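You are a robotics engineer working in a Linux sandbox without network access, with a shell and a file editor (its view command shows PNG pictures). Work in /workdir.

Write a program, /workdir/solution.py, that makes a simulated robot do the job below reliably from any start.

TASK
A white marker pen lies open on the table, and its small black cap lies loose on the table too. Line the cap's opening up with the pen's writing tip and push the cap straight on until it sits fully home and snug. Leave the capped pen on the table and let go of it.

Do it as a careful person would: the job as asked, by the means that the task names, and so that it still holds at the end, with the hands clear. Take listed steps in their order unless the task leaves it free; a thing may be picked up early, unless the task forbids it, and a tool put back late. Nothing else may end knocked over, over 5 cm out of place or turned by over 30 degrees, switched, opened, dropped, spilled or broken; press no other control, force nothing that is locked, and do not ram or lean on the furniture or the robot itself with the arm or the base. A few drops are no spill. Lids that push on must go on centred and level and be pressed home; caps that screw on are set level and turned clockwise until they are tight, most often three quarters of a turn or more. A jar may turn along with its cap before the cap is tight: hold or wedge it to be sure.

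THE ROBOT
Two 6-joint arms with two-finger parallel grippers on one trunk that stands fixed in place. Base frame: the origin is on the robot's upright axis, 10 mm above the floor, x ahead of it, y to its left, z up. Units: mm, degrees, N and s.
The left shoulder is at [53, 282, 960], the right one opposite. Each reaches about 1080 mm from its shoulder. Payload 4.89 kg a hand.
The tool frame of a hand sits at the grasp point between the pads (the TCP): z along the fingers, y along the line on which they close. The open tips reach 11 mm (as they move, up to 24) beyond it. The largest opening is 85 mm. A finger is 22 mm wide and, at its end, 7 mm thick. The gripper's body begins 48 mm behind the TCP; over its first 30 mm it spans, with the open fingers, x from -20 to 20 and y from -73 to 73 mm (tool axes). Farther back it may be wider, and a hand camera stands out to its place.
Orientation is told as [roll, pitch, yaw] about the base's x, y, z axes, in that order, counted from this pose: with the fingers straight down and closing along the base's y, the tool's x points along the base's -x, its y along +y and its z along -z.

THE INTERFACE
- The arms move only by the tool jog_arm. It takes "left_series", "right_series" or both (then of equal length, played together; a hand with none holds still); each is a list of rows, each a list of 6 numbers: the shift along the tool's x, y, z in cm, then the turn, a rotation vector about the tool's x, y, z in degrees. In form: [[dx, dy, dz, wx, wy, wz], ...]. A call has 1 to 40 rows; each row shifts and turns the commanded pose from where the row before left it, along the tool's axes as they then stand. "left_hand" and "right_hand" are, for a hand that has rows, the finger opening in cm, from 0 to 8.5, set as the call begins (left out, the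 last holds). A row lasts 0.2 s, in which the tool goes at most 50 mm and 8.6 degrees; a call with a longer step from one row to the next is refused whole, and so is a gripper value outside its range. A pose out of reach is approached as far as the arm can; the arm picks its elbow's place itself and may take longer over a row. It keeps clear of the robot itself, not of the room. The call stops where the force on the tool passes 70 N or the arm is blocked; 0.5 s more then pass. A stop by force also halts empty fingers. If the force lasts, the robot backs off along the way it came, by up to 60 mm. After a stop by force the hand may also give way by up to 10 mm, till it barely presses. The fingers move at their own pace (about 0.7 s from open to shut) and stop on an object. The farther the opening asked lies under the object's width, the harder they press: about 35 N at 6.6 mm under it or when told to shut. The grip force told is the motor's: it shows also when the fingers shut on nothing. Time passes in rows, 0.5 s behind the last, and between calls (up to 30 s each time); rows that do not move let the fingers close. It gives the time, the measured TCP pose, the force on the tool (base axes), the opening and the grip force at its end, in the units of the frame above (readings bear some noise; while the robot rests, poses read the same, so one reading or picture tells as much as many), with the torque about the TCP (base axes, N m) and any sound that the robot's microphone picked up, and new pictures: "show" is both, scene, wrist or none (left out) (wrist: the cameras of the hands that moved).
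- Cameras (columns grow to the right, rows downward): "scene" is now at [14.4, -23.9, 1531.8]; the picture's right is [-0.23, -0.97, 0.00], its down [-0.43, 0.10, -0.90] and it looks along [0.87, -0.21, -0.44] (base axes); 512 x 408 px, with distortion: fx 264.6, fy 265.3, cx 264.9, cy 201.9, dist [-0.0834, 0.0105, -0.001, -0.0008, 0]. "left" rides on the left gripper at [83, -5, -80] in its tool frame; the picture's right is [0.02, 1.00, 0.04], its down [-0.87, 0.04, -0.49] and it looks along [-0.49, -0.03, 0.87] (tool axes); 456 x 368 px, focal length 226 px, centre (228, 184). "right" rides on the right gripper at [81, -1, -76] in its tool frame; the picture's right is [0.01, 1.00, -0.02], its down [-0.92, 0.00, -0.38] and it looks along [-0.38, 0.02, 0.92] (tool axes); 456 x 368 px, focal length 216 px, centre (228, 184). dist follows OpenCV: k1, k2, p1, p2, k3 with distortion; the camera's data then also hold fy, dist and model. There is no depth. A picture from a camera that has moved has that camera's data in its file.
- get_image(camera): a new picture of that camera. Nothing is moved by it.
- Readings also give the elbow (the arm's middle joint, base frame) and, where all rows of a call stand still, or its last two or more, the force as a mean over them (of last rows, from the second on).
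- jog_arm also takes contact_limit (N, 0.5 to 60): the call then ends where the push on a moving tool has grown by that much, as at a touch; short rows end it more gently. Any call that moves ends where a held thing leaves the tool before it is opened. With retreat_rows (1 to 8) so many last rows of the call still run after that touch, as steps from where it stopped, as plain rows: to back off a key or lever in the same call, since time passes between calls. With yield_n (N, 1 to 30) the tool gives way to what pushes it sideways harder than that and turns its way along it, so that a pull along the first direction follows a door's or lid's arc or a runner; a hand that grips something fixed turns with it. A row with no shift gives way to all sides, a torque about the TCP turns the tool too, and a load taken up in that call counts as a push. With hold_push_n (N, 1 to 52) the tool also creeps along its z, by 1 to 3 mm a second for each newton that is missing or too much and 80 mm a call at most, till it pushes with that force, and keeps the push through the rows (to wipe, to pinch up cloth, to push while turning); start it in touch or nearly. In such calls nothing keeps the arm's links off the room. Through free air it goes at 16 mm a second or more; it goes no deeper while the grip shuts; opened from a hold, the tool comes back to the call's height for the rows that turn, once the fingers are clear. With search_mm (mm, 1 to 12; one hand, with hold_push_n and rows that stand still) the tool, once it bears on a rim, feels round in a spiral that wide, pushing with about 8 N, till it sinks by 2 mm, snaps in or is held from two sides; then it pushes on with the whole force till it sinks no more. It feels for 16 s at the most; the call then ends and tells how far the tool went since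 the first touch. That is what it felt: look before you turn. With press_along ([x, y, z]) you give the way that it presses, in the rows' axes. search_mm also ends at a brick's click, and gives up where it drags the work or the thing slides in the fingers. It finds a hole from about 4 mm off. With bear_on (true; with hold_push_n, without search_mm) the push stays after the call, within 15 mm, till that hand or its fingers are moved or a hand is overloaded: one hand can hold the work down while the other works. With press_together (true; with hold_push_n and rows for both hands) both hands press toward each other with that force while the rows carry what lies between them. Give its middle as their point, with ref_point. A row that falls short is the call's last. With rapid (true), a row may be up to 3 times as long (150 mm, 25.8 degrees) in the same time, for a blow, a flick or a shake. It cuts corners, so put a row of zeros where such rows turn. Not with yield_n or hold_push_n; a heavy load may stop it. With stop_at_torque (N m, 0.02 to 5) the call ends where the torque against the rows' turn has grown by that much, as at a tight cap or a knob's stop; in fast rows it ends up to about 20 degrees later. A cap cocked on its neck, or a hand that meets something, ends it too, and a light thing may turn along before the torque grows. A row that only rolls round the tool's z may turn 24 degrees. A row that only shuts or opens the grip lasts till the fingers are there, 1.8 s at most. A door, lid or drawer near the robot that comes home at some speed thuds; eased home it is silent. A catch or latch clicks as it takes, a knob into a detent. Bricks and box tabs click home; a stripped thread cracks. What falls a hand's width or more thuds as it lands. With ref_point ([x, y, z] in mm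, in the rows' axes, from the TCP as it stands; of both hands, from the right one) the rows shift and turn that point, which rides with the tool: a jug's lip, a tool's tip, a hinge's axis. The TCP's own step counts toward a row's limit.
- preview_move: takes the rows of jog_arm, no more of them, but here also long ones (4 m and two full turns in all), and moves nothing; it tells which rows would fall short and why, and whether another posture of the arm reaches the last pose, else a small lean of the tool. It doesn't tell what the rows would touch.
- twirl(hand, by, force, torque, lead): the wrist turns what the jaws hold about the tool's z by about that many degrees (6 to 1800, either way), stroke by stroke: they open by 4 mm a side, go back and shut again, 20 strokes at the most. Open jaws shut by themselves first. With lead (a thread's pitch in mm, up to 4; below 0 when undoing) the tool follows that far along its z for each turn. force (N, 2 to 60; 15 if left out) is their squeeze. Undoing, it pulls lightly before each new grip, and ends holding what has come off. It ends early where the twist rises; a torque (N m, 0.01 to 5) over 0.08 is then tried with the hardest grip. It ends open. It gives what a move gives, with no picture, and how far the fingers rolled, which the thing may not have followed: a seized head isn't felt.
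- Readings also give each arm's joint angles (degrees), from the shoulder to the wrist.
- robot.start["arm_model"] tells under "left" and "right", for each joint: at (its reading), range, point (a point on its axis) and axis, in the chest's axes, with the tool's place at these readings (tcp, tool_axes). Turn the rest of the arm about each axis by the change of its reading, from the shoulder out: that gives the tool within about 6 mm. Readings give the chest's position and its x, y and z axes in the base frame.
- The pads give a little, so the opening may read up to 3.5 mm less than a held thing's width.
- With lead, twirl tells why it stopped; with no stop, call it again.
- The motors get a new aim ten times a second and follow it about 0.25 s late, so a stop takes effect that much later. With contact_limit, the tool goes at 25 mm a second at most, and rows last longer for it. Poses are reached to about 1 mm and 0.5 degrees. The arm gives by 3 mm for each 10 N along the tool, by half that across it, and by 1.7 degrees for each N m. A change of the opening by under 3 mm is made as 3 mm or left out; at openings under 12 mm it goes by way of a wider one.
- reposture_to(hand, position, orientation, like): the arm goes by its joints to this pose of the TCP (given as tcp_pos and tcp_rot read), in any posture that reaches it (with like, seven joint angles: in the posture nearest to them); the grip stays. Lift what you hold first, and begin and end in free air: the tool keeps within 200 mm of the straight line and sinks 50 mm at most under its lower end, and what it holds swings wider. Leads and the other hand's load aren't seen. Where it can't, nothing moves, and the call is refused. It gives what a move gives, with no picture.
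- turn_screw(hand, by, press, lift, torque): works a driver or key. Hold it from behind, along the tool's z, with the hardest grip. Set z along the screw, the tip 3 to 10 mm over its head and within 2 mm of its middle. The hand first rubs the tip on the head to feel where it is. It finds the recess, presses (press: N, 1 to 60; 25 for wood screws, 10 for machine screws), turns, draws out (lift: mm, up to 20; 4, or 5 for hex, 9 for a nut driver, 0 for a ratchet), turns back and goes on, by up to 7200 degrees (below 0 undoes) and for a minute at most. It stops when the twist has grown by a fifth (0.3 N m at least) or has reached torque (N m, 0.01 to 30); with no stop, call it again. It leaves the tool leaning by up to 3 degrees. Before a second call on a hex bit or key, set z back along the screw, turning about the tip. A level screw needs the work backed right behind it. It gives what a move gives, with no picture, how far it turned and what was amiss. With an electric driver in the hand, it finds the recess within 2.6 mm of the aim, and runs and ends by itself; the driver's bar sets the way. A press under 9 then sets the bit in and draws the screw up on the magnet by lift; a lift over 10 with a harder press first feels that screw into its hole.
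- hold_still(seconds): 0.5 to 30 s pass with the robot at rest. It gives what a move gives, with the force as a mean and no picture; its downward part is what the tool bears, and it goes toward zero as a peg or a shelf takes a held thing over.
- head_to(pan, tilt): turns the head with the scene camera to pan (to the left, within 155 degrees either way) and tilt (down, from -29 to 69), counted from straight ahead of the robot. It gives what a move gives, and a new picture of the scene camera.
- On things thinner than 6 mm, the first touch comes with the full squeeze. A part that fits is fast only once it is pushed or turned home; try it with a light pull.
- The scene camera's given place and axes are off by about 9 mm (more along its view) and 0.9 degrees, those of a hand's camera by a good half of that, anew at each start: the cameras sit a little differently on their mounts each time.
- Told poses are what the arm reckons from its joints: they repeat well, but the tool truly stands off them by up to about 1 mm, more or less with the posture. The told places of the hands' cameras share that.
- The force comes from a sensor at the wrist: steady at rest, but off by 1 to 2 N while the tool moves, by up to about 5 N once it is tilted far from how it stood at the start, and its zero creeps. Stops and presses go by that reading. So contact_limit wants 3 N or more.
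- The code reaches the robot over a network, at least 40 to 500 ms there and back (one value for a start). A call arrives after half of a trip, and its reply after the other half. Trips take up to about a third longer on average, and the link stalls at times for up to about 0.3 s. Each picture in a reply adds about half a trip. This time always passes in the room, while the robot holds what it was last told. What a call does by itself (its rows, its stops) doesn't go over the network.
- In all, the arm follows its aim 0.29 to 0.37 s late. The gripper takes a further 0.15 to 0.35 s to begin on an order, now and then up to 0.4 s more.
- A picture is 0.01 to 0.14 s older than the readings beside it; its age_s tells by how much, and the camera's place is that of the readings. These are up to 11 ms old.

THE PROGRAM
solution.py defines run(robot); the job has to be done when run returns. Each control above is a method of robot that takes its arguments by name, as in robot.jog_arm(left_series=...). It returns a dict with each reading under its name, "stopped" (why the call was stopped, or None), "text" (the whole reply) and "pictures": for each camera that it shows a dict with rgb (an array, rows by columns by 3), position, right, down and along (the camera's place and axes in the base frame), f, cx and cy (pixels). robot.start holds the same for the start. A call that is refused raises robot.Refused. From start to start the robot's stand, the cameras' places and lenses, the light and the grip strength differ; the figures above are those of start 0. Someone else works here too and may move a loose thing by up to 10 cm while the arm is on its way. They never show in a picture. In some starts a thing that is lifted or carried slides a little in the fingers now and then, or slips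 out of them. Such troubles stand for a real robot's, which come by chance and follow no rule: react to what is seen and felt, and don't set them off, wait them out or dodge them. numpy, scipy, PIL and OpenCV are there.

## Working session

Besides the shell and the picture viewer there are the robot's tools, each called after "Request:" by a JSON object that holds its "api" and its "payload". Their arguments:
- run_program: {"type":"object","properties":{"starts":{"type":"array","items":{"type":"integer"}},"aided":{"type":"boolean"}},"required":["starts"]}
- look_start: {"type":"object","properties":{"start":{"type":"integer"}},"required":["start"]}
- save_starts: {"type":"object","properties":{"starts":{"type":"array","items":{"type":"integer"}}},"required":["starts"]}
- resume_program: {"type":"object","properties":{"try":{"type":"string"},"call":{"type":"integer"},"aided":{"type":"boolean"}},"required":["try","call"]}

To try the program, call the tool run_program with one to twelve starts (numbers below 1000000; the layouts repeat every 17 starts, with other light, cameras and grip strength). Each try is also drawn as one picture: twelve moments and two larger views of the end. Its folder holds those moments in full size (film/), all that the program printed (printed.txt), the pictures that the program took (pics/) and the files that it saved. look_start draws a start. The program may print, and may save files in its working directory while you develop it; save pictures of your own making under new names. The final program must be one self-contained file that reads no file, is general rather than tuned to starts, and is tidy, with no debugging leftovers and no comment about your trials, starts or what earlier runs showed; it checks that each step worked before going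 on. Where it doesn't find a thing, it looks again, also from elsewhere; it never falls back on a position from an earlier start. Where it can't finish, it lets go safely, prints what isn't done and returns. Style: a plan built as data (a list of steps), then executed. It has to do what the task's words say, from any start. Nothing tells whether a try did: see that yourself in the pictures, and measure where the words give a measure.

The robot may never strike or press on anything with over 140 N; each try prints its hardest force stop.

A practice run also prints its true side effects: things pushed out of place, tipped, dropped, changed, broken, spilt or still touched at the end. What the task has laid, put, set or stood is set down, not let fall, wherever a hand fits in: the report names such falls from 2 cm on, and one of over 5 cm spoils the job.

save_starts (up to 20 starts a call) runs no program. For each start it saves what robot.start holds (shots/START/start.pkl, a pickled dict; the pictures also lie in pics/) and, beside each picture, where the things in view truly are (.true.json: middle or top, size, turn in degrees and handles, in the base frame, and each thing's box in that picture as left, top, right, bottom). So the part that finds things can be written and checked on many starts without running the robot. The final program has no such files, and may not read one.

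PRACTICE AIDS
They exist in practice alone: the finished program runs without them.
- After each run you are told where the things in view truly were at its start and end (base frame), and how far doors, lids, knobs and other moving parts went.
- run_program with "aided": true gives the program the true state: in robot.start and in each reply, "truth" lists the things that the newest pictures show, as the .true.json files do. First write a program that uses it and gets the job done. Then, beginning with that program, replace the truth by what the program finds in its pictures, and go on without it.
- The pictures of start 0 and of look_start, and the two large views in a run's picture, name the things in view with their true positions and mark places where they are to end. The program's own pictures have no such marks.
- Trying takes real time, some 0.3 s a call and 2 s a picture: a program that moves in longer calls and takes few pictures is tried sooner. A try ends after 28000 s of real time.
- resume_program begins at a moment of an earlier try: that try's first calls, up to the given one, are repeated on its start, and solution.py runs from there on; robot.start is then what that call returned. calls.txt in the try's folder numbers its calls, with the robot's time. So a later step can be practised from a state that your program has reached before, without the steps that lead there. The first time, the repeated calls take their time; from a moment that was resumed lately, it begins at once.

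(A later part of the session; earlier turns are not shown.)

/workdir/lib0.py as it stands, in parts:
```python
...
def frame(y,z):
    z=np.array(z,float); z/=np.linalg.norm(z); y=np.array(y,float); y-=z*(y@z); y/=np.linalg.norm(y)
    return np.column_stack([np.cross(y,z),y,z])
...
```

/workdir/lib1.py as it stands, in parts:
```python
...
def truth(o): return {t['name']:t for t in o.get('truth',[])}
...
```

View /workdir/my/a.png

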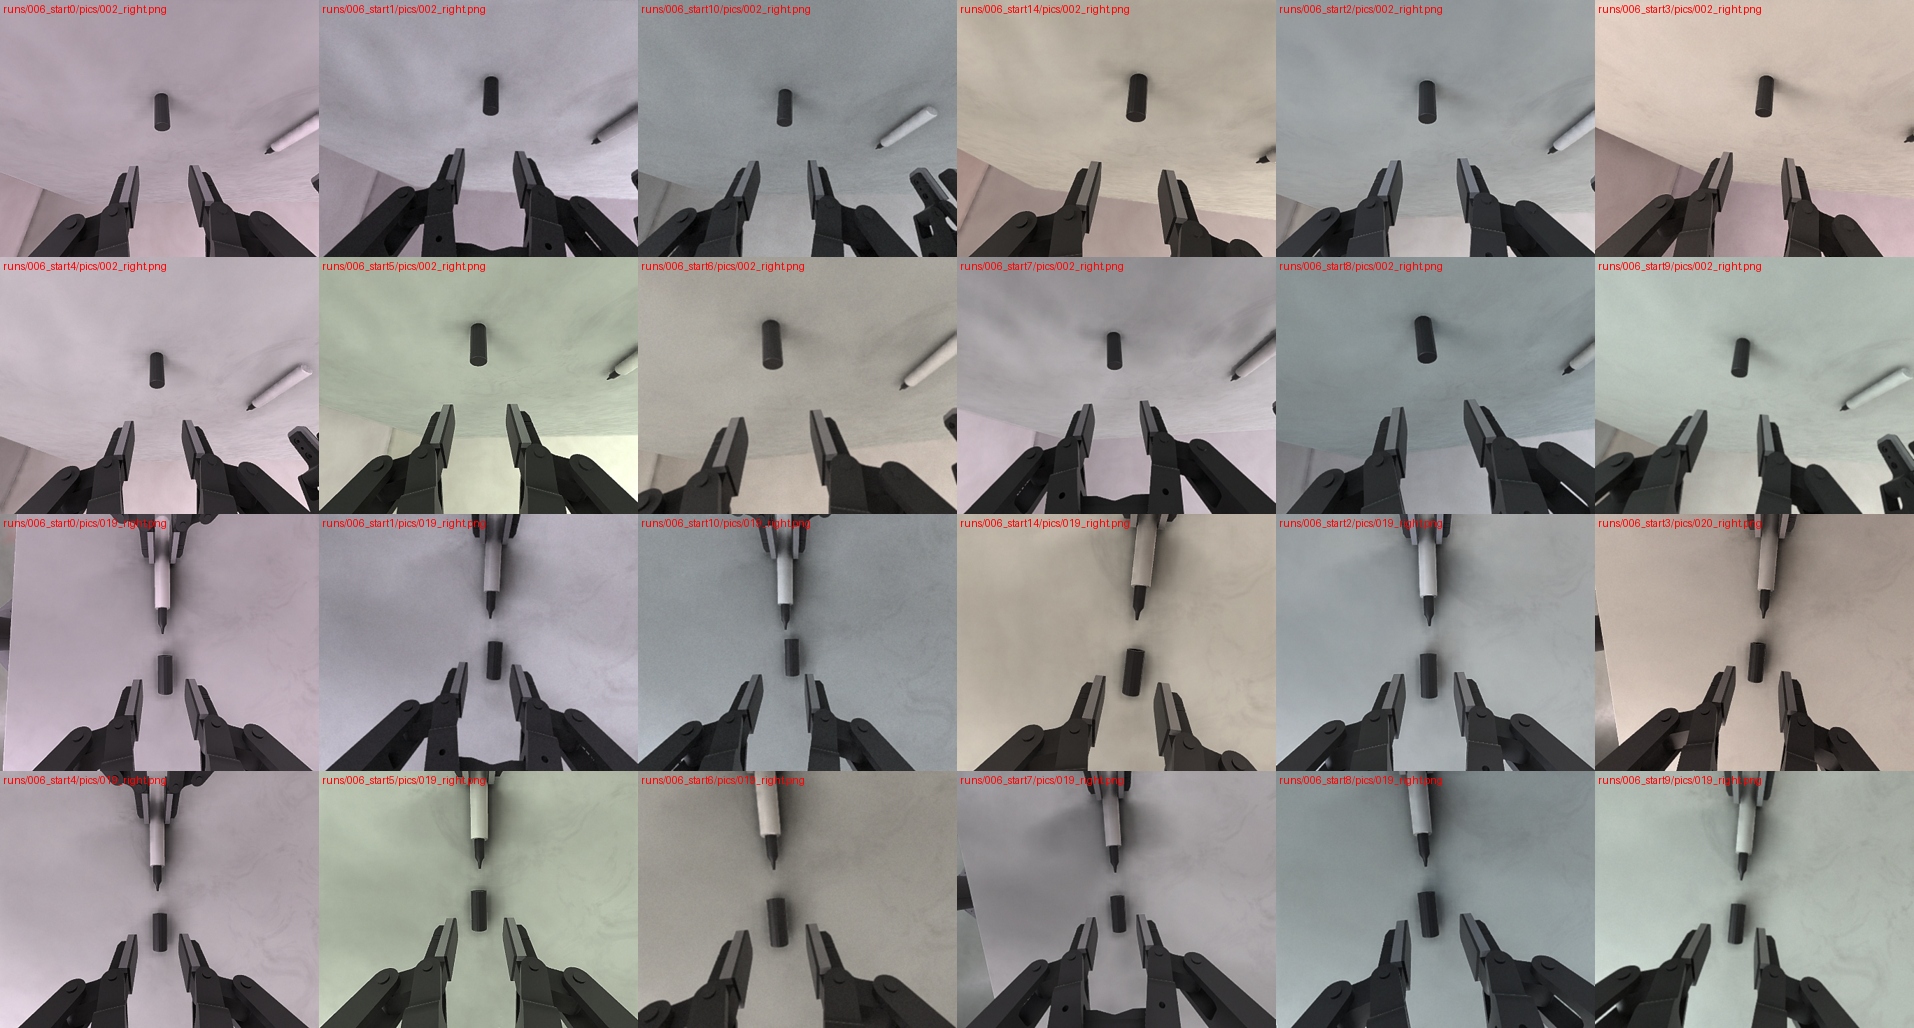

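```bash
cd /workdir; mkdir -p src; cat > src/a_head.py <<'EOF'
"""Put the cap on a marker pen.

Cap and barrel are equally thick, so their axes are level with each other when
both lie on the table. The right hand lays the cap down, the left hand lays the
pen in line with it, and the cap is pushed on along the table until it snaps.
The capped pen then goes back to where the pen lay.

Units are mm, degrees and N. A pose is [x, y, z, roll, pitch, yaw] of a TCP.
"""
from dataclasses import dataclass, replace
from itertools import combinations, product
from typing import Callable

import cv2
import numpy as np
from scipy.ndimage import map_coordinates
from scipy.optimize import least_squares
from scipy.spatial.transform import Rotation

# The marker's nominal shape.
RADIUS = 8.0
NECK_RADIUS = 5.0
BARREL_LENGTH = 95.0
TIP_LENGTH = 28.0
CAP_LENGTH = 40.0

# The fingers, in the tool frame.
FINGER_HALF_WIDTH = 11.0
FINGER_REACH = 24.0
OPEN_FINGER_REACH = 11.0
FULLY_OPEN = 85.0

HANDS = ("left", "right")
AHEAD, LEFT, UP = np.eye(3)
FINGERS_DOWN = np.diag([-1.0, 1.0, -1.0])


class Setback(Exception):
    """A step did not have the effect that it should have had."""


EOF
cat > src/b_geom.py <<'EOF'
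# ---------------------------------------------------------------- geometry

def unit(vector):
    return vector / np.linalg.norm(vector, axis=-1, keepdims=True)


def heading(yaw):
    angle = np.radians(yaw)
    return np.stack([np.cos(angle), np.sin(angle), np.zeros_like(angle)], axis=-1)


def yaw_of(vector):
    return float(np.degrees(np.arctan2(vector[1], vector[0])))


def wrap(angle, period=360.0):
    return (angle + period / 2) % period - period / 2


def level_distance(a, b):
    return float(np.linalg.norm(a[:2] - b[:2]))


def tool_axes(angles):
    return Rotation.from_euler("xyz", angles, degrees=True).as_matrix() @ FINGERS_DOWN


def pose_at(point, yaw, pitch, tool_point=(0, 0, 0), roll=0.0):
    """The pose that puts a point of the tool frame on a point of the base frame."""
    angles = [roll, pitch, yaw]
    return np.r_[point - tool_axes(angles) @ tool_point, angles]


def shifted(pose, shift):
    return pose + np.r_[shift, 0, 0, 0]


def pinch_point(pitch, depth):
    """Middle of the level line across the pads, that far over their lowest corner."""
    lean = np.radians(abs(pitch))
    sin, cos = np.sin(lean), np.cos(lean)
    begin = -depth * sin / cos
    end = min(depth * cos / sin, begin + 2 * FINGER_HALF_WIDTH / cos)
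    middle = (begin + end) / 2
    x = FINGER_HALF_WIDTH - middle * cos - depth * sin
    return np.array([-np.sign(pitch) * x, 0.0, FINGER_REACH + middle * sin - depth * cos])


EOF
cat > src/c_see.py <<'EOF'
# ------------------------------------------------------------------ seeing

@dataclass
class Sighting:
    """The cap's middle, or the pen's shoulder with the yaw in which its tip points."""
    point: np.ndarray
    yaw: float
    upright: bool = False
    quality: float = 0.0


class View:
    """A picture and its camera, whose told place can be corrected by a mount error."""

    def __init__(self, picture, mount=np.zeros(6)):
        self.picture = picture
        self.grey = np.asarray(picture["rgb"], np.float32).mean(axis=2) + 1.0
        told = np.column_stack([picture[key] for key in ("right", "down", "along")])
        self.position = picture["position"] + told @ mount[:3]
        self.axes = told @ Rotation.from_rotvec(mount[3:], degrees=True).as_matrix()
        self.focal = np.array([picture["f"], picture.get("fy", picture["f"])])
        self.centre = np.array([picture["cx"], picture["cy"]]) - 0.5
        self.dist = np.array(picture.get("dist", np.zeros(5)), float)

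    def project(self, points):
        local = (points - self.position) @ self.axes
        depth = np.maximum(local[..., 2], 1.0)
        x, y = local[..., 0] / depth, local[..., 1] / depth
        k1, k2, p1, p2, k3 = self.dist
        r2 = x * x + y * y
        gain = 1 + r2 * (k1 + r2 * (k2 + r2 * k3))
        bent = [x * gain + 2 * p1 * x * y + p2 * (r2 + 2 * x * x),
                y * gain + 2 * p2 * x * y + p1 * (r2 + 2 * y * y)]
        return np.stack(bent, axis=-1) * self.focal + self.centre

    def ray(self, pixel):
        bent = ((pixel - self.centre) / self.focal).reshape(1, 1, 2)
        straight = cv2.undistortPoints(bent, np.eye(3), self.dist).ravel()
        return unit(self.axes @ np.r_[straight, 1.0])

    def on_level(self, pixel, height):
        """Where a pixel's ray comes down to a height; far away if it never does."""
        ray = self.ray(pixel)
        return self.position + ray * (height - self.position[2]) / min(ray[2], -1e-3)

    def pixel_size(self, point):
        return max((point - self.position) @ self.axes[:, 2], 1.0) / self.focal[0]

    def shade(self, points):
        """Log brightness at which points show; NaN outside the picture."""
        pixels = self.project(points)
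        where = [pixels[..., 1], pixels[..., 0]]
        return np.log(map_coordinates(self.grey, where, order=1, cval=np.nan))


@dataclass
class Blob:
    middle: np.ndarray
    outline: np.ndarray
    area: float
    clutter: float


def dark_blobs(view):
    """Dark patches that are wholly surrounded by something brighter."""
    zoom, margin = 4, 6
    smooth = cv2.GaussianBlur(view.grey, (0, 0), 2)
    ground = cv2.morphologyEx(smooth, cv2.MORPH_CLOSE, np.ones((61, 61), np.uint8))
    ratio = view.grey / ground
    rows, columns = ratio.shape
    blobs = []
    for level in (0.36, 0.45, 0.54, 0.63):
        _, labels, stats, middles = cv2.connectedComponentsWithStats(np.uint8(ratio < level))
        for label, (x, y, width, height, area) in enumerate(stats):
            x0, y0, x1, y1 = x - margin, y - margin, x + width + margin, y + height + margin
            if not 2 <= area <= 8000 or x0 < 0 or y0 < 0 or x1 > columns or y1 > rows:
                continue
            inside = np.uint8(labels[y0:y1, x0:x1] == label)
            away = cv2.distanceTransform(1 - inside, cv2.DIST_L2, 3)
            around = view.grey[y0:y1, x0:x1][(away > 2.5) & (away < margin)]
            if np.median(around) < 55:
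                continue
            patch = np.where(away < 1.5, ratio[y0:y1, x0:x1], 1.0)
            fine = cv2.resize(patch, None, fx=zoom, fy=zoom, interpolation=cv2.INTER_LINEAR)
            dark = np.argwhere(fine < level)[:, ::-1]
            if len(dark):
                hull = cv2.convexHull(np.ascontiguousarray(dark, np.int32))[:, 0]
                outline = (hull + 0.5) / zoom - 0.5 + (x0, y0)
                blobs.append(Blob(middles[label], outline, area, around.std() / around.mean()))
    return blobs


def blobs_near(view, height, near, within, areas):
    """Dark blobs close to a point and of a likely area (mm2), each with its place."""
    for blob in dark_blobs(view):
        point = view.on_level(blob.middle, height)
        area = blob.area * view.pixel_size(point) ** 2
        if level_distance(point, near) < within and areas[0] < area < areas[1]:
            yield blob, point


def cap_rims(middle, yaw, upright, scale):
    """Points on both end circles of the cap."""
    axis, across = (UP, heading(yaw)) if upright else (heading(yaw), UP)
    circle = heading(np.arange(0.0, 360, 10))[:, :2] @ [across, np.cross(axis, across)]
    rims = [RADIUS * circle + end * CAP_LENGTH / 2 * axis for end in (-1, 1)]
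    return middle + scale * np.vstack(rims)


def fit_cap(view, blob, table, upright):
    """Fit the cap's outline to a blob. A quality over 1 means that it fits."""
    height = table + (CAP_LENGTH / 2 if upright else RADIUS)
    guess = view.on_level(blob.middle, height)
    pixel = view.pixel_size(guess)
    directions = heading(np.arange(0.0, 360, 10))[:, :2].T
    seen = (blob.outline @ directions).max(axis=0)
    tolerance = 0.35 + 0.45 / pixel

    def misfit(values):
        x, y, yaw, growth, blur = values
        rims = view.project(cap_rims(np.array([x, y, height]), yaw, upright, 1 + growth))
        outline = ((rims @ directions).max(axis=0) + blur - seen) / tolerance
        return np.r_[outline / np.sqrt(len(seen)), growth / 0.25, blur / 2.0]

    guesses = [[guess[0], guess[1], yaw, 0, 0] for yaw in np.arange(-90.0, 90, 15)]
    first = min(guesses, key=lambda values: np.linalg.norm(misfit(values)))
    fit = least_squares(misfit, first, x_scale=[1, 1, 3, 0.05, 1], max_nfev=20)
    point = np.array([fit.x[0], fit.x[1], height])
    return Sighting(point, wrap(fit.x[2], 180), upright, 1 / np.linalg.norm(fit.fun))


def find_cap(view, table, near, within):
    fits = [fit_cap(view, blob, table, upright)
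            for blob, _ in blobs_near(view, table + 2 * RADIUS, near, within, (120, 1600))
            for upright in (True, False)]
    return max((fit for fit in fits if fit.quality > 1), key=lambda fit: fit.quality, default=None)


def flank_shades(view, start, yaw, stations, offsets):
    """Shade across both outline edges of a barrel: [..., station, side, offset outward]."""
    axis = heading(yaw)[..., None, :]
    spine = start - stations[:, None] * axis
    across = unit(np.cross(view.position - spine, axis))
    reach = np.outer([1, -1], RADIUS + offsets)
    return view.shade(spine[..., None, None, :] + reach[..., None] * across[..., None, None, :])


def barrel_contrast(view, start, yaw, stations):
    """How much brighter a barrel is than the shadows along both of its sides."""
    step = max(1.6, 1.1 * view.pixel_size(start))
    shades = flank_shades(view, start, yaw, stations, np.array([-step, step]))
    drop = np.clip(np.nan_to_num(shades[..., 0] - shades[..., 1]), -0.15, 0.25).mean(axis=-2)
    return 0.7 * drop.min(axis=-1) + 0.3 * drop.max(axis=-1)


def steepest_drop(shades, offsets, span):
    """Where along the last axis the shade falls most within a span, and by how much."""
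    count = max(1, round(span / (offsets[1] - offsets[0])))
    drop = np.nan_to_num(shades[..., :-count] - shades[..., count:])
    most = drop.max(axis=-1, keepdims=True)
    weight = np.maximum(drop - 0.7 * most, 0) + 1e-9
    middles = (offsets[:-count] + offsets[count:]) / 2
    return (weight * middles).sum(axis=-1) / weight.sum(axis=-1), most[..., 0]


def centre_on_barrel(view, start, yaw, stations):
    """Move a line to the middle between the barrel's edges."""
    pixel = view.pixel_size(start)
    offsets = np.linspace(-1, 1, 41) * (3 + 1.5 * pixel)
    edges, _ = steepest_drop(flank_shades(view, start, yaw, stations, offsets), offsets, 2 * pixel)
    aside = heading(yaw + 90)
    slant = unit(np.cross(view.position - start, heading(yaw))) @ aside
    middles = (edges[:, 0] - edges[:, 1]) / 2 / slant
    shift, slope = least_squares(lambda line: line[0] - line[1] * stations - middles, [0.0, 0.0],
                                 loss="soft_l1", f_scale=0.2).x
    return start + shift * aside, yaw + np.degrees(np.arctan(slope))


def fit_pen(view, dark_end):
    """Fit a barrel that runs away from a dark patch. A quality over 1 means that it fits."""
    stations = np.linspace(28, 92, 17)
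    yaws = np.arange(-180.0, 180)
    yaw = yaws[np.argmax(barrel_contrast(view, dark_end, yaws, stations))]
    start, yaw = centre_on_barrel(view, dark_end, yaw, stations)
    axis, to_camera = heading(yaw), view.position - start
    facing = unit(to_camera - axis * (to_camera @ axis))
    ridge = start + facing * (NECK_RADIUS if to_camera @ axis > 0 else RADIUS)
    offsets = np.arange(-36, 8, 0.25)
    brightness = np.exp(view.shade(ridge + offsets[:, None] * axis))
    shoulder, drop = steepest_drop(brightness, offsets, 3 * view.pixel_size(start))
    stations = np.linspace(6, BARREL_LENGTH - 10, 21)
    point, yaw = centre_on_barrel(view, start + shoulder * axis, yaw, stations)
    white = np.median(np.nan_to_num(brightness[offsets < -26], nan=255.0))
    quality = barrel_contrast(view, point, yaw, stations) / 0.07 * min(1.0, drop / white / 0.35)
    return Sighting(point, wrap(yaw), quality=float(quality))


def find_pen(view, table, near, within):
    fits = [fit_pen(view, point)
            for _, point in blobs_near(view, table + RADIUS, near, within, (25, 1600))]
    return max((fit for fit in fits if fit.quality > 1), key=lambda fit: fit.quality, default=None)


def find_cap_in_space(views):
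    """The cap as two cameras agree on it, and the table's height that follows from it."""
    def lone_blobs(view):
        return [(view, blob, view.ray(blob.middle)) for blob in dark_blobs(view)
                if blob.clutter < 0.12 and blob.area >= 10]

    best = None
    for first, second in combinations([lone_blobs(view) for view in views], 2):
        for (view_a, blob_a, ray_a), (view_b, blob_b, ray_b) in product(first, second):
            baseline = view_b.position - view_a.position
            ranges = np.linalg.lstsq(np.column_stack([ray_a, -ray_b]), baseline, rcond=None)[0]
            on_a, on_b = view_a.position + ranges[0] * ray_a, view_b.position + ranges[1] * ray_b
            if ranges.min() < 100 or np.linalg.norm(on_a - on_b) > 0.03 * ranges.sum():
                continue
            if ray_a @ ray_b > np.cos(np.radians(20)):
                continue
            for upright in (True, False):
                table = (on_a[2] + on_b[2]) / 2 - (CAP_LENGTH / 2 if upright else RADIUS)
                cap = min(fit_cap(view_a, blob_a, table, upright),
                          fit_cap(view_b, blob_b, table, upright), key=lambda fit: fit.quality)
                if cap.quality > (best[0].quality if best else 1):
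                    best = cap, table
        if best:
            break
    return best


EOF
cat src/a_head.py src/b_geom.py src/c_see.py > vis.py
cat > t_vis.py <<'EOF'
import pickle,glob,time
from vis import *
from lib1 import truth
for d in sorted(glob.glob('runs/006*')):
    L=pickle.load(open(d+'/log.pkl','rb'))
    tz=truth(L[0])['marker cap']['centre'][2]-20
    t=time.time(); r=find_cap_in_space([View(L[1]['pictures']['left']),View(L[1]['pictures']['right']),View(L[0]['pictures']['scene'])])
    print(d,r and (r[0].point-truth(L[0])['marker cap']['centre'],round(r[1]-tz,1),r[0].upright,round(r[0].quality,1)),round(time.time()-t,1))
    for o in L[1:]:
      if o['tag'] in('survey','hover','look','end'):
        s=''
        for k,p in o.get('pictures',{}).items():
            v=View(p); T=truth(o); c=np.array(T['marker cap']['centre']); pc=np.array(T['marker pen']['centre'])
            yaw=T['marker pen']['yaw']+90 if o['tag'] in('survey','hover') else -90.
            sh=pc+heading(yaw)*33.5
            a=find_cap(v,tz,c,400); b=find_pen(v,tz,sh,400)
            s+=f" |{k[0]} cap "+(f"{(a.point-c)[:2].round()}{'U' if a.upright else 'L'} q{a.quality:.1f}" if a else '-')+' pen '+(f"{(b.point-sh)[:2].round()} {wrap(b.yaw-yaw):.0f} q{b.quality:.1f}" if b else '-')
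        print('  ',o['tag'],s)
EOF
python3 t_vis.py | sed -E 's/ +/ /g; s/np.float64//g'
```

```text
runs/006_start0 (array([6.4, 6.4, 3.9]), (3.9), True, (2.7)) 0.5
 survey |r cap [6. 8.]U q5.3 pen - |l cap [10. 2.]U q2.8 pen [16. -1.] -0 q3.6
 hover |r cap [1. 4.]U q5.0 pen [2. 5.] 3 q2.9 |l cap - pen [6. 1.] 0 q3.6
 look |r cap [ 4. -0.]L q3.8 pen [ 4. -2.] -0 q2.1
 end |r cap - pen [ 5. -1.] 0 q3.6 |l cap - pen [ 2. -5.] -0 q3.6
runs/006_start1 (array([ 0.4, 4.4, -3.1]), (-3.1), True, (3.9)) 0.6
 survey |r cap [3. 1.]U q4.2 pen [5. 2.] 0 q1.6 |l cap [-4. 8.]U q3.7 pen [-96. 7.] -179 q2.9
 hover |r cap [1. 4.]U q3.7 pen - |l cap - pen [-3. 1.] 1 q3.6
 look |r cap [3. 1.]L q2.6 pen [ 2. -23.] 170 q1.3
 end |r cap [ 3. -0.]L q2.6 pen [3. 0.] -0 q3.3 |l cap - pen [-1. 2.] 0 q3.4
runs/006_start10 (array([ 32.4, 10.6, -23.7]), (-23.7), True, (4.2)) 0.5
 survey |r cap [-3. 0.]U q4.6 pen [0. 3.] 1 q3.6 |l cap - pen [ 15. -10.] 0 q3.6
 hover |r cap [-5. -2.]U q4.6 pen [-2. 1.] 1 q3.6 |l cap - pen [11. -6.] 0 q3.6
 look |r cap [-2. 1.]L q3.3 pen [-2. 3.] 1 q2.2
 end |r cap - pen [-3. 1.] -0 q3.6 |l cap - pen [ -6. -12.] -0 q3.6
runs/006_start14 (array([-5.4, -0.1, 4.4]), (4.4), True, (3.7)) 0.6
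 survey |r cap [2. 0.]U q5.5 pen - |l cap [-1. -5.]U q3.8 pen [-93. 7.] 180 q3.4
 hover |r cap [3. 2.]U q6.9 pen - |l cap - pen [2. 3.] -0 q3.6
 look |r cap [ 0. -1.]L q4.9 pen [ 1. -1.] -1 q1.9
 end |r cap - pen [ 0. -2.] -0 q3.3 |l cap - pen [ 2. -4.] -0 q3.5
runs/006_start2 (array([ 30.1, 10. , -15.6]), (-15.6), True, (4.2)) 0.6
 survey |r cap [ 0. -7.]U q3.3 pen [ -2. -12.] 1 q3.6 |l cap - pen -
 hover |r cap [1. 0.]U q2.6 pen [ -4. -12.] 1 q2.4 |l cap - pen [ 5. -3.] -0 q3.6
 look |r cap [2. 4.]L q2.0 pen [ -3. -50.] -4 q1.3
 end |r cap [1. 4.]L q1.9 pen [1. 2.] -0 q3.6 |l cap - pen [-3. -5.] -1 q3.6
runs/006_start3 (array([13.4, -7.3, -6.5]), (-6.5), True, (3.6)) 1.0
 survey |r cap - pen [10. 9.] 1 q3.0 |l cap [ 7. -1.]U q3.6 pen [8. 0.] 1 q3.6
 hover |r cap [11. -2.]U q4.8 pen - |l cap - pen [4. 0.] 1 q3.6
 look |r cap [-2. -7.]L q2.8 pen [-2. -9.] 3 q1.6
 end |r cap - pen [-2. -8.] 1 q3.6 |l cap - pen [-1. -5.] 0 q3.6
runs/006_start4 (array([-22. , -13.5, 21. ]), (33.0), False, (3.2)) 0.6
 survey |r cap [-5. -1.]U q4.9 pen [-5. 1.] 1 q3.0 |l cap - pen [-11. 3.] 1 q3.6
 hover |r cap [-5. -2.]U q4.6 pen [-7. -2.] 2 q2.4 |l cap - pen [-5. -4.] 0 q3.6
 look |r cap [-1. 4.]L q4.0 pen [-1. 5.] 1 q2.7
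 end |r cap [0. 4.]L q2.3 pen [-1. 4.] -0 q3.6 |l cap [ -77. -342.]L q1.1 pen [-4. 6.] -1 q3.6
runs/006_start5 (array([3.5, 1.3, 0.5]), (0.5), True, (3.9)) 0.5
 survey |r cap [3. 0.]U q3.9 pen [1. 2.] 1 q3.4 |l cap [4. 1.]U q3.9 pen [7. 3.] -0 q3.6
 hover |r cap [-1. -2.]U q4.6 pen - |l cap - pen [4. 4.] 0 q3.6
 look |r cap [-1. -3.]L q4.8 pen [-1. -1.] -0 q1.9
 end |r cap [-1. -3.]L q3.9 pen [-1. -2.] 1 q3.6 |l cap - pen [ 4. -4.] 1 q3.6
runs/006_start6 (array([-3.1, -6. , 11.8]), (11.8), True, (2.9)) 0.5
 survey |r cap [11. -1.]U q3.5 pen [18. 5.] 1 q3.5 |l cap [ 16. -21.]U q4.1 pen [ 22. -11.] -0 q3.6
 hover |r cap [ 5. -4.]U q5.1 pen [14. 7.] 2 q3.1 |l cap - pen [11. -1.] 0 q3.6
 look |r cap [-2. -5.]L q1.0 pen [-2. -4.] -1 q2.0
 end |r cap - pen [-3. -6.] -0 q3.6 |l cap - pen [ -1. -13.] -0 q3.6
runs/006_start7 (array([ 2.3, -2.4, 1.7]), (1.7), True, (3.1)) 0.6
 survey |r cap [12. 5.]L q4.8 pen [ 0. -3.] 1 q3.0 |l cap [ 4. -4.]U q3.2 pen [7. 2.] 0 q3.4
 hover |r cap [ 4. -1.]U q4.3 pen [ 1. -4.] -1 q1.4 |l cap - pen [8. 6.] -0 q3.6
 look |r cap [-1. -1.]L q2.9 pen [-1. -4.] 1 q1.5
 end |r cap [-1. -1.]L q2.3 pen [-0. -2.] 0 q3.5 |l cap - pen [ 7. -11.] 0 q3.6
runs/006_start8 (array([-2.3, 1.4, -6.8]), (-6.8), True, (3.2)) 0.6
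 survey |r cap [-2. 2.]L q5.1 pen [-17. -6.] -0 q3.6 |l cap [-12. 10.]U q2.8 pen [-12. 2.] 0 q3.6
 hover |r cap [-13. 1.]U q3.4 pen - |l cap - pen [-10. -0.] 0 q3.6
 look |r cap [0. 6.]L q2.6 pen [-0. 8.] -2 q2.0
 end |r cap [1. 7.]L q3.2 pen [0. 6.] 0 q3.6 |l cap - pen [-1. 13.] 0 q3.6
runs/006_start9 (array([-10.3, -3. , -0.8]), (-0.8), True, (3.4)) 0.5
 survey |r cap [ 2. -1.]L q6.2 pen [-11. -7.] -1 q3.5 |l cap [ 1. -3.]U q3.9 pen [ 2. -2.] 0 q3.6
 hover |r cap [-4. -4.]U q2.9 pen [-7. -9.] -1 q2.2 |l cap - pen [ 4. -1.] -0 q3.6
 look |r cap [-4. 3.]L q2.2 pen [-4. 1.] 1 q1.8
 end |r cap - pen [-4. 1.] -0 q3.6 |l cap - pen [-1. -5.] -0 q3.6
```

```bash
cd /workdir && ls && ls src runs && cat src/a_head.py src/b_geom.py src/c_see.py
```

```text
crop.py
lib0.py
lib1.py
my
pics
runs
sheet.py
shots
solution.py
src
start0
t_vis.py
vis.py
runs:
002_start0
003_start0
004_start0
005_start1
006_start0
006_start1
006_start10
006_start14
006_start2
006_start3
006_start4
006_start5
006_start6
006_start7
006_start8
006_start9
007_start4

src:
a_head.py
b_geom.py
c_see.py
"""Put the cap on a marker pen.

Cap and barrel are equally thick, so their axes are level with each other when
both lie on the table. The right hand lays the cap down, the left hand lays the
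pen in line with it, and the cap is pushed on along the table until it snaps.
The capped pen then goes back to where the pen lay.

Units are mm, degrees and N. A pose is [x, y, z, roll, pitch, yaw] of a TCP.
"""
from dataclasses import dataclass, replace
from itertools import combinations, product
from typing import Callable

import cv2
import numpy as np
from scipy.ndimage import map_coordinates
from scipy.optimize import least_squares
from scipy.spatial.transform import Rotation

# The marker's nominal shape.
RADIUS = 8.0
NECK_RADIUS = 5.0
BARREL_LENGTH = 95.0
TIP_LENGTH = 28.0
CAP_LENGTH = 40.0

# The fingers, in the tool frame.
FINGER_HALF_WIDTH = 11.0
FINGER_REACH = 24.0
OPEN_FINGER_REACH = 11.0
FULLY_OPEN = 85.0

HANDS = ("left", "right")
AHEAD, LEFT, UP = np.eye(3)
FINGERS_DOWN = np.diag([-1.0, 1.0, -1.0])


class Setback(Exception):
    """A step did not have the effect that it should have had."""


# ---------------------------------------------------------------- geometry

def unit(vector):
    return vector / np.linalg.norm(vector, axis=-1, keepdims=True)


def heading(yaw):
    angle = np.radians(yaw)
    return np.stack([np.cos(angle), np.sin(angle), np.zeros_like(angle)], axis=-1)


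def yaw_of(vector):
    return float(np.degrees(np.arctan2(vector[1], vector[0])))


def wrap(angle, period=360.0):
    return (angle + period / 2) % period - period / 2


def level_distance(a, b):
    return float(np.linalg.norm(a[:2] - b[:2]))


def tool_axes(angles):
    return Rotation.from_euler("xyz", angles, degrees=True).as_matrix() @ FINGERS_DOWN


def pose_at(point, yaw, pitch, tool_point=(0, 0, 0), roll=0.0):
    """The pose that puts a point of the tool frame on a point of the base frame."""
    angles = [roll, pitch, yaw]
    return np.r_[point - tool_axes(angles) @ tool_point, angles]


def shifted(pose, shift):
    return pose + np.r_[shift, 0, 0, 0]


def pinch_point(pitch, depth):
    """Middle of the level line across the pads, that far over their lowest corner."""
    lean = np.radians(abs(pitch))
    sin, cos = np.sin(lean), np.cos(lean)
    begin = -depth * sin / cos
    end = min(depth * cos / sin, begin + 2 * FINGER_HALF_WIDTH / cos)
    middle = (begin + end) / 2
    x = FINGER_HALF_WIDTH - middle * cos - depth * sin
    return np.array([-np.sign(pitch) * x, 0.0, FINGER_REACH + middle * sin - depth * cos])


# ------------------------------------------------------------------ seeing

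@dataclass
class Sighting:
    """The cap's middle, or the pen's shoulder with the yaw in which its tip points."""
    point: np.ndarray
    yaw: float
    upright: bool = False
    quality: float = 0.0


class View:
    """A picture and its camera, whose told place can be corrected by a mount error."""

    def __init__(self, picture, mount=np.zeros(6)):
        self.picture = picture
        self.grey = np.asarray(picture["rgb"], np.float32).mean(axis=2) + 1.0
        told = np.column_stack([picture[key] for key in ("right", "down", "along")])
        self.position = picture["position"] + told @ mount[:3]
        self.axes = told @ Rotation.from_rotvec(mount[3:], degrees=True).as_matrix()
        self.focal = np.array([picture["f"], picture.get("fy", picture["f"])])
        self.centre = np.array([picture["cx"], picture["cy"]]) - 0.5
        self.dist = np.array(picture.get("dist", np.zeros(5)), float)

    def project(self, points):
        local = (points - self.position) @ self.axes
        depth = np.maximum(local[..., 2], 1.0)
        x, y = local[..., 0] / depth, local[..., 1] / depth
        k1, k2, p1, p2, k3 = self.dist
        r2 = x * x + y * y
        gain = 1 + r2 * (k1 + r2 * (k2 + r2 * k3))
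        bent = [x * gain + 2 * p1 * x * y + p2 * (r2 + 2 * x * x),
                y * gain + 2 * p2 * x * y + p1 * (r2 + 2 * y * y)]
        return np.stack(bent, axis=-1) * self.focal + self.centre

    def ray(self, pixel):
        bent = ((pixel - self.centre) / self.focal).reshape(1, 1, 2)
        straight = cv2.undistortPoints(bent, np.eye(3), self.dist).ravel()
        return unit(self.axes @ np.r_[straight, 1.0])

    def on_level(self, pixel, height):
        """Where a pixel's ray comes down to a height; far away if it never does."""
        ray = self.ray(pixel)
        return self.position + ray * (height - self.position[2]) / min(ray[2], -1e-3)

    def pixel_size(self, point):
        return max((point - self.position) @ self.axes[:, 2], 1.0) / self.focal[0]

    def shade(self, points):
        """Log brightness at which points show; NaN outside the picture."""
        pixels = self.project(points)
        where = [pixels[..., 1], pixels[..., 0]]
        return np.log(map_coordinates(self.grey, where, order=1, cval=np.nan))


@dataclass
class Blob:
    middle: np.ndarray
    outline: np.ndarray
    area: float
    clutter: float


def dark_blobs(view):
    """Dark patches that are wholly surrounded by something brighter."""
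    zoom, margin = 4, 6
    smooth = cv2.GaussianBlur(view.grey, (0, 0), 2)
    ground = cv2.morphologyEx(smooth, cv2.MORPH_CLOSE, np.ones((61, 61), np.uint8))
    ratio = view.grey / ground
    rows, columns = ratio.shape
    blobs = []
    for level in (0.36, 0.45, 0.54, 0.63):
        _, labels, stats, middles = cv2.connectedComponentsWithStats(np.uint8(ratio < level))
        for label, (x, y, width, height, area) in enumerate(stats):
            x0, y0, x1, y1 = x - margin, y - margin, x + width + margin, y + height + margin
            if not 2 <= area <= 8000 or x0 < 0 or y0 < 0 or x1 > columns or y1 > rows:
                continue
            inside = np.uint8(labels[y0:y1, x0:x1] == label)
            away = cv2.distanceTransform(1 - inside, cv2.DIST_L2, 3)
            around = view.grey[y0:y1, x0:x1][(away > 2.5) & (away < margin)]
            if np.median(around) < 55:
                continue
            patch = np.where(away < 1.5, ratio[y0:y1, x0:x1], 1.0)
            fine = cv2.resize(patch, None, fx=zoom, fy=zoom, interpolation=cv2.INTER_LINEAR)
            dark = np.argwhere(fine < level)[:, ::-1]
            if len(dark):
                hull = cv2.convexHull(np.ascontiguousarray(dark, np.int32))[:, 0]
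                outline = (hull + 0.5) / zoom - 0.5 + (x0, y0)
                blobs.append(Blob(middles[label], outline, area, around.std() / around.mean()))
    return blobs


def blobs_near(view, height, near, within, areas):
    """Dark blobs close to a point and of a likely area (mm2), each with its place."""
    for blob in dark_blobs(view):
        point = view.on_level(blob.middle, height)
        area = blob.area * view.pixel_size(point) ** 2
        if level_distance(point, near) < within and areas[0] < area < areas[1]:
            yield blob, point


def cap_rims(middle, yaw, upright, scale):
    """Points on both end circles of the cap."""
    axis, across = (UP, heading(yaw)) if upright else (heading(yaw), UP)
    circle = heading(np.arange(0.0, 360, 10))[:, :2] @ [across, np.cross(axis, across)]
    rims = [RADIUS * circle + end * CAP_LENGTH / 2 * axis for end in (-1, 1)]
    return middle + scale * np.vstack(rims)


def fit_cap(view, blob, table, upright):
    """Fit the cap's outline to a blob. A quality over 1 means that it fits."""
    height = table + (CAP_LENGTH / 2 if upright else RADIUS)
    guess = view.on_level(blob.middle, height)
    pixel = view.pixel_size(guess)
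    directions = heading(np.arange(0.0, 360, 10))[:, :2].T
    seen = (blob.outline @ directions).max(axis=0)
    tolerance = 0.35 + 0.45 / pixel

    def misfit(values):
        x, y, yaw, growth, blur = values
        rims = view.project(cap_rims(np.array([x, y, height]), yaw, upright, 1 + growth))
        outline = ((rims @ directions).max(axis=0) + blur - seen) / tolerance
        return np.r_[outline / np.sqrt(len(seen)), growth / 0.25, blur / 2.0]

    guesses = [[guess[0], guess[1], yaw, 0, 0] for yaw in np.arange(-90.0, 90, 15)]
    first = min(guesses, key=lambda values: np.linalg.norm(misfit(values)))
    fit = least_squares(misfit, first, x_scale=[1, 1, 3, 0.05, 1], max_nfev=20)
    point = np.array([fit.x[0], fit.x[1], height])
    return Sighting(point, wrap(fit.x[2], 180), upright, 1 / np.linalg.norm(fit.fun))


def find_cap(view, table, near, within):
    fits = [fit_cap(view, blob, table, upright)
            for blob, _ in blobs_near(view, table + 2 * RADIUS, near, within, (120, 1600))
            for upright in (True, False)]
    return max((fit for fit in fits if fit.quality > 1), key=lambda fit: fit.quality, default=None)


def flank_shades(view, start, yaw, stations, offsets):
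    """Shade across both outline edges of a barrel: [..., station, side, offset outward]."""
    axis = heading(yaw)[..., None, :]
    spine = start - stations[:, None] * axis
    across = unit(np.cross(view.position - spine, axis))
    reach = np.outer([1, -1], RADIUS + offsets)
    return view.shade(spine[..., None, None, :] + reach[..., None] * across[..., None, None, :])


def barrel_contrast(view, start, yaw, stations):
    """How much brighter a barrel is than the shadows along both of its sides."""
    step = max(1.6, 1.1 * view.pixel_size(start))
    shades = flank_shades(view, start, yaw, stations, np.array([-step, step]))
    drop = np.clip(np.nan_to_num(shades[..., 0] - shades[..., 1]), -0.15, 0.25).mean(axis=-2)
    return 0.7 * drop.min(axis=-1) + 0.3 * drop.max(axis=-1)


def steepest_drop(shades, offsets, span):
    """Where along the last axis the shade falls most within a span, and by how much."""
    count = max(1, round(span / (offsets[1] - offsets[0])))
    drop = np.nan_to_num(shades[..., :-count] - shades[..., count:])
    most = drop.max(axis=-1, keepdims=True)
    weight = np.maximum(drop - 0.7 * most, 0) + 1e-9
    middles = (offsets[:-count] + offsets[count:]) / 2
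    return (weight * middles).sum(axis=-1) / weight.sum(axis=-1), most[..., 0]


def centre_on_barrel(view, start, yaw, stations):
    """Move a line to the middle between the barrel's edges."""
    pixel = view.pixel_size(start)
    offsets = np.linspace(-1, 1, 41) * (3 + 1.5 * pixel)
    edges, _ = steepest_drop(flank_shades(view, start, yaw, stations, offsets), offsets, 2 * pixel)
    aside = heading(yaw + 90)
    slant = unit(np.cross(view.position - start, heading(yaw))) @ aside
    middles = (edges[:, 0] - edges[:, 1]) / 2 / slant
    shift, slope = least_squares(lambda line: line[0] - line[1] * stations - middles, [0.0, 0.0],
                                 loss="soft_l1", f_scale=0.2).x
    return start + shift * aside, yaw + np.degrees(np.arctan(slope))


def fit_pen(view, dark_end):
    """Fit a barrel that runs away from a dark patch. A quality over 1 means that it fits."""
    stations = np.linspace(28, 92, 17)
    yaws = np.arange(-180.0, 180)
    yaw = yaws[np.argmax(barrel_contrast(view, dark_end, yaws, stations))]
    start, yaw = centre_on_barrel(view, dark_end, yaw, stations)
    axis, to_camera = heading(yaw), view.position - start
    facing = unit(to_camera - axis * (to_camera @ axis))
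    ridge = start + facing * (NECK_RADIUS if to_camera @ axis > 0 else RADIUS)
    offsets = np.arange(-36, 8, 0.25)
    brightness = np.exp(view.shade(ridge + offsets[:, None] * axis))
    shoulder, drop = steepest_drop(brightness, offsets, 3 * view.pixel_size(start))
    stations = np.linspace(6, BARREL_LENGTH - 10, 21)
    point, yaw = centre_on_barrel(view, start + shoulder * axis, yaw, stations)
    white = np.median(np.nan_to_num(brightness[offsets < -26], nan=255.0))
    quality = barrel_contrast(view, point, yaw, stations) / 0.07 * min(1.0, drop / white / 0.35)
    return Sighting(point, wrap(yaw), quality=float(quality))


def find_pen(view, table, near, within):
    fits = [fit_pen(view, point)
            for _, point in blobs_near(view, table + RADIUS, near, within, (25, 1600))]
    return max((fit for fit in fits if fit.quality > 1), key=lambda fit: fit.quality, default=None)


def find_cap_in_space(views):
    """The cap as two cameras agree on it, and the table's height that follows from it."""
    def lone_blobs(view):
        return [(view, blob, view.ray(blob.middle)) for blob in dark_blobs(view)
                if blob.clutter < 0.12 and blob.area >= 10]

    best = None
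    for first, second in combinations([lone_blobs(view) for view in views], 2):
        for (view_a, blob_a, ray_a), (view_b, blob_b, ray_b) in product(first, second):
            baseline = view_b.position - view_a.position
            ranges = np.linalg.lstsq(np.column_stack([ray_a, -ray_b]), baseline, rcond=None)[0]
            on_a, on_b = view_a.position + ranges[0] * ray_a, view_b.position + ranges[1] * ray_b
            if ranges.min() < 100 or np.linalg.norm(on_a - on_b) > 0.03 * ranges.sum():
                continue
            if ray_a @ ray_b > np.cos(np.radians(20)):
                continue
            for upright in (True, False):
                table = (on_a[2] + on_b[2]) / 2 - (CAP_LENGTH / 2 if upright else RADIUS)
                cap = min(fit_cap(view_a, blob_a, table, upright),
                          fit_cap(view_b, blob_b, table, upright), key=lambda fit: fit.quality)
                if cap.quality > (best[0].quality if best else 1):
                    best = cap, table
        if best:
            break
    return best
```

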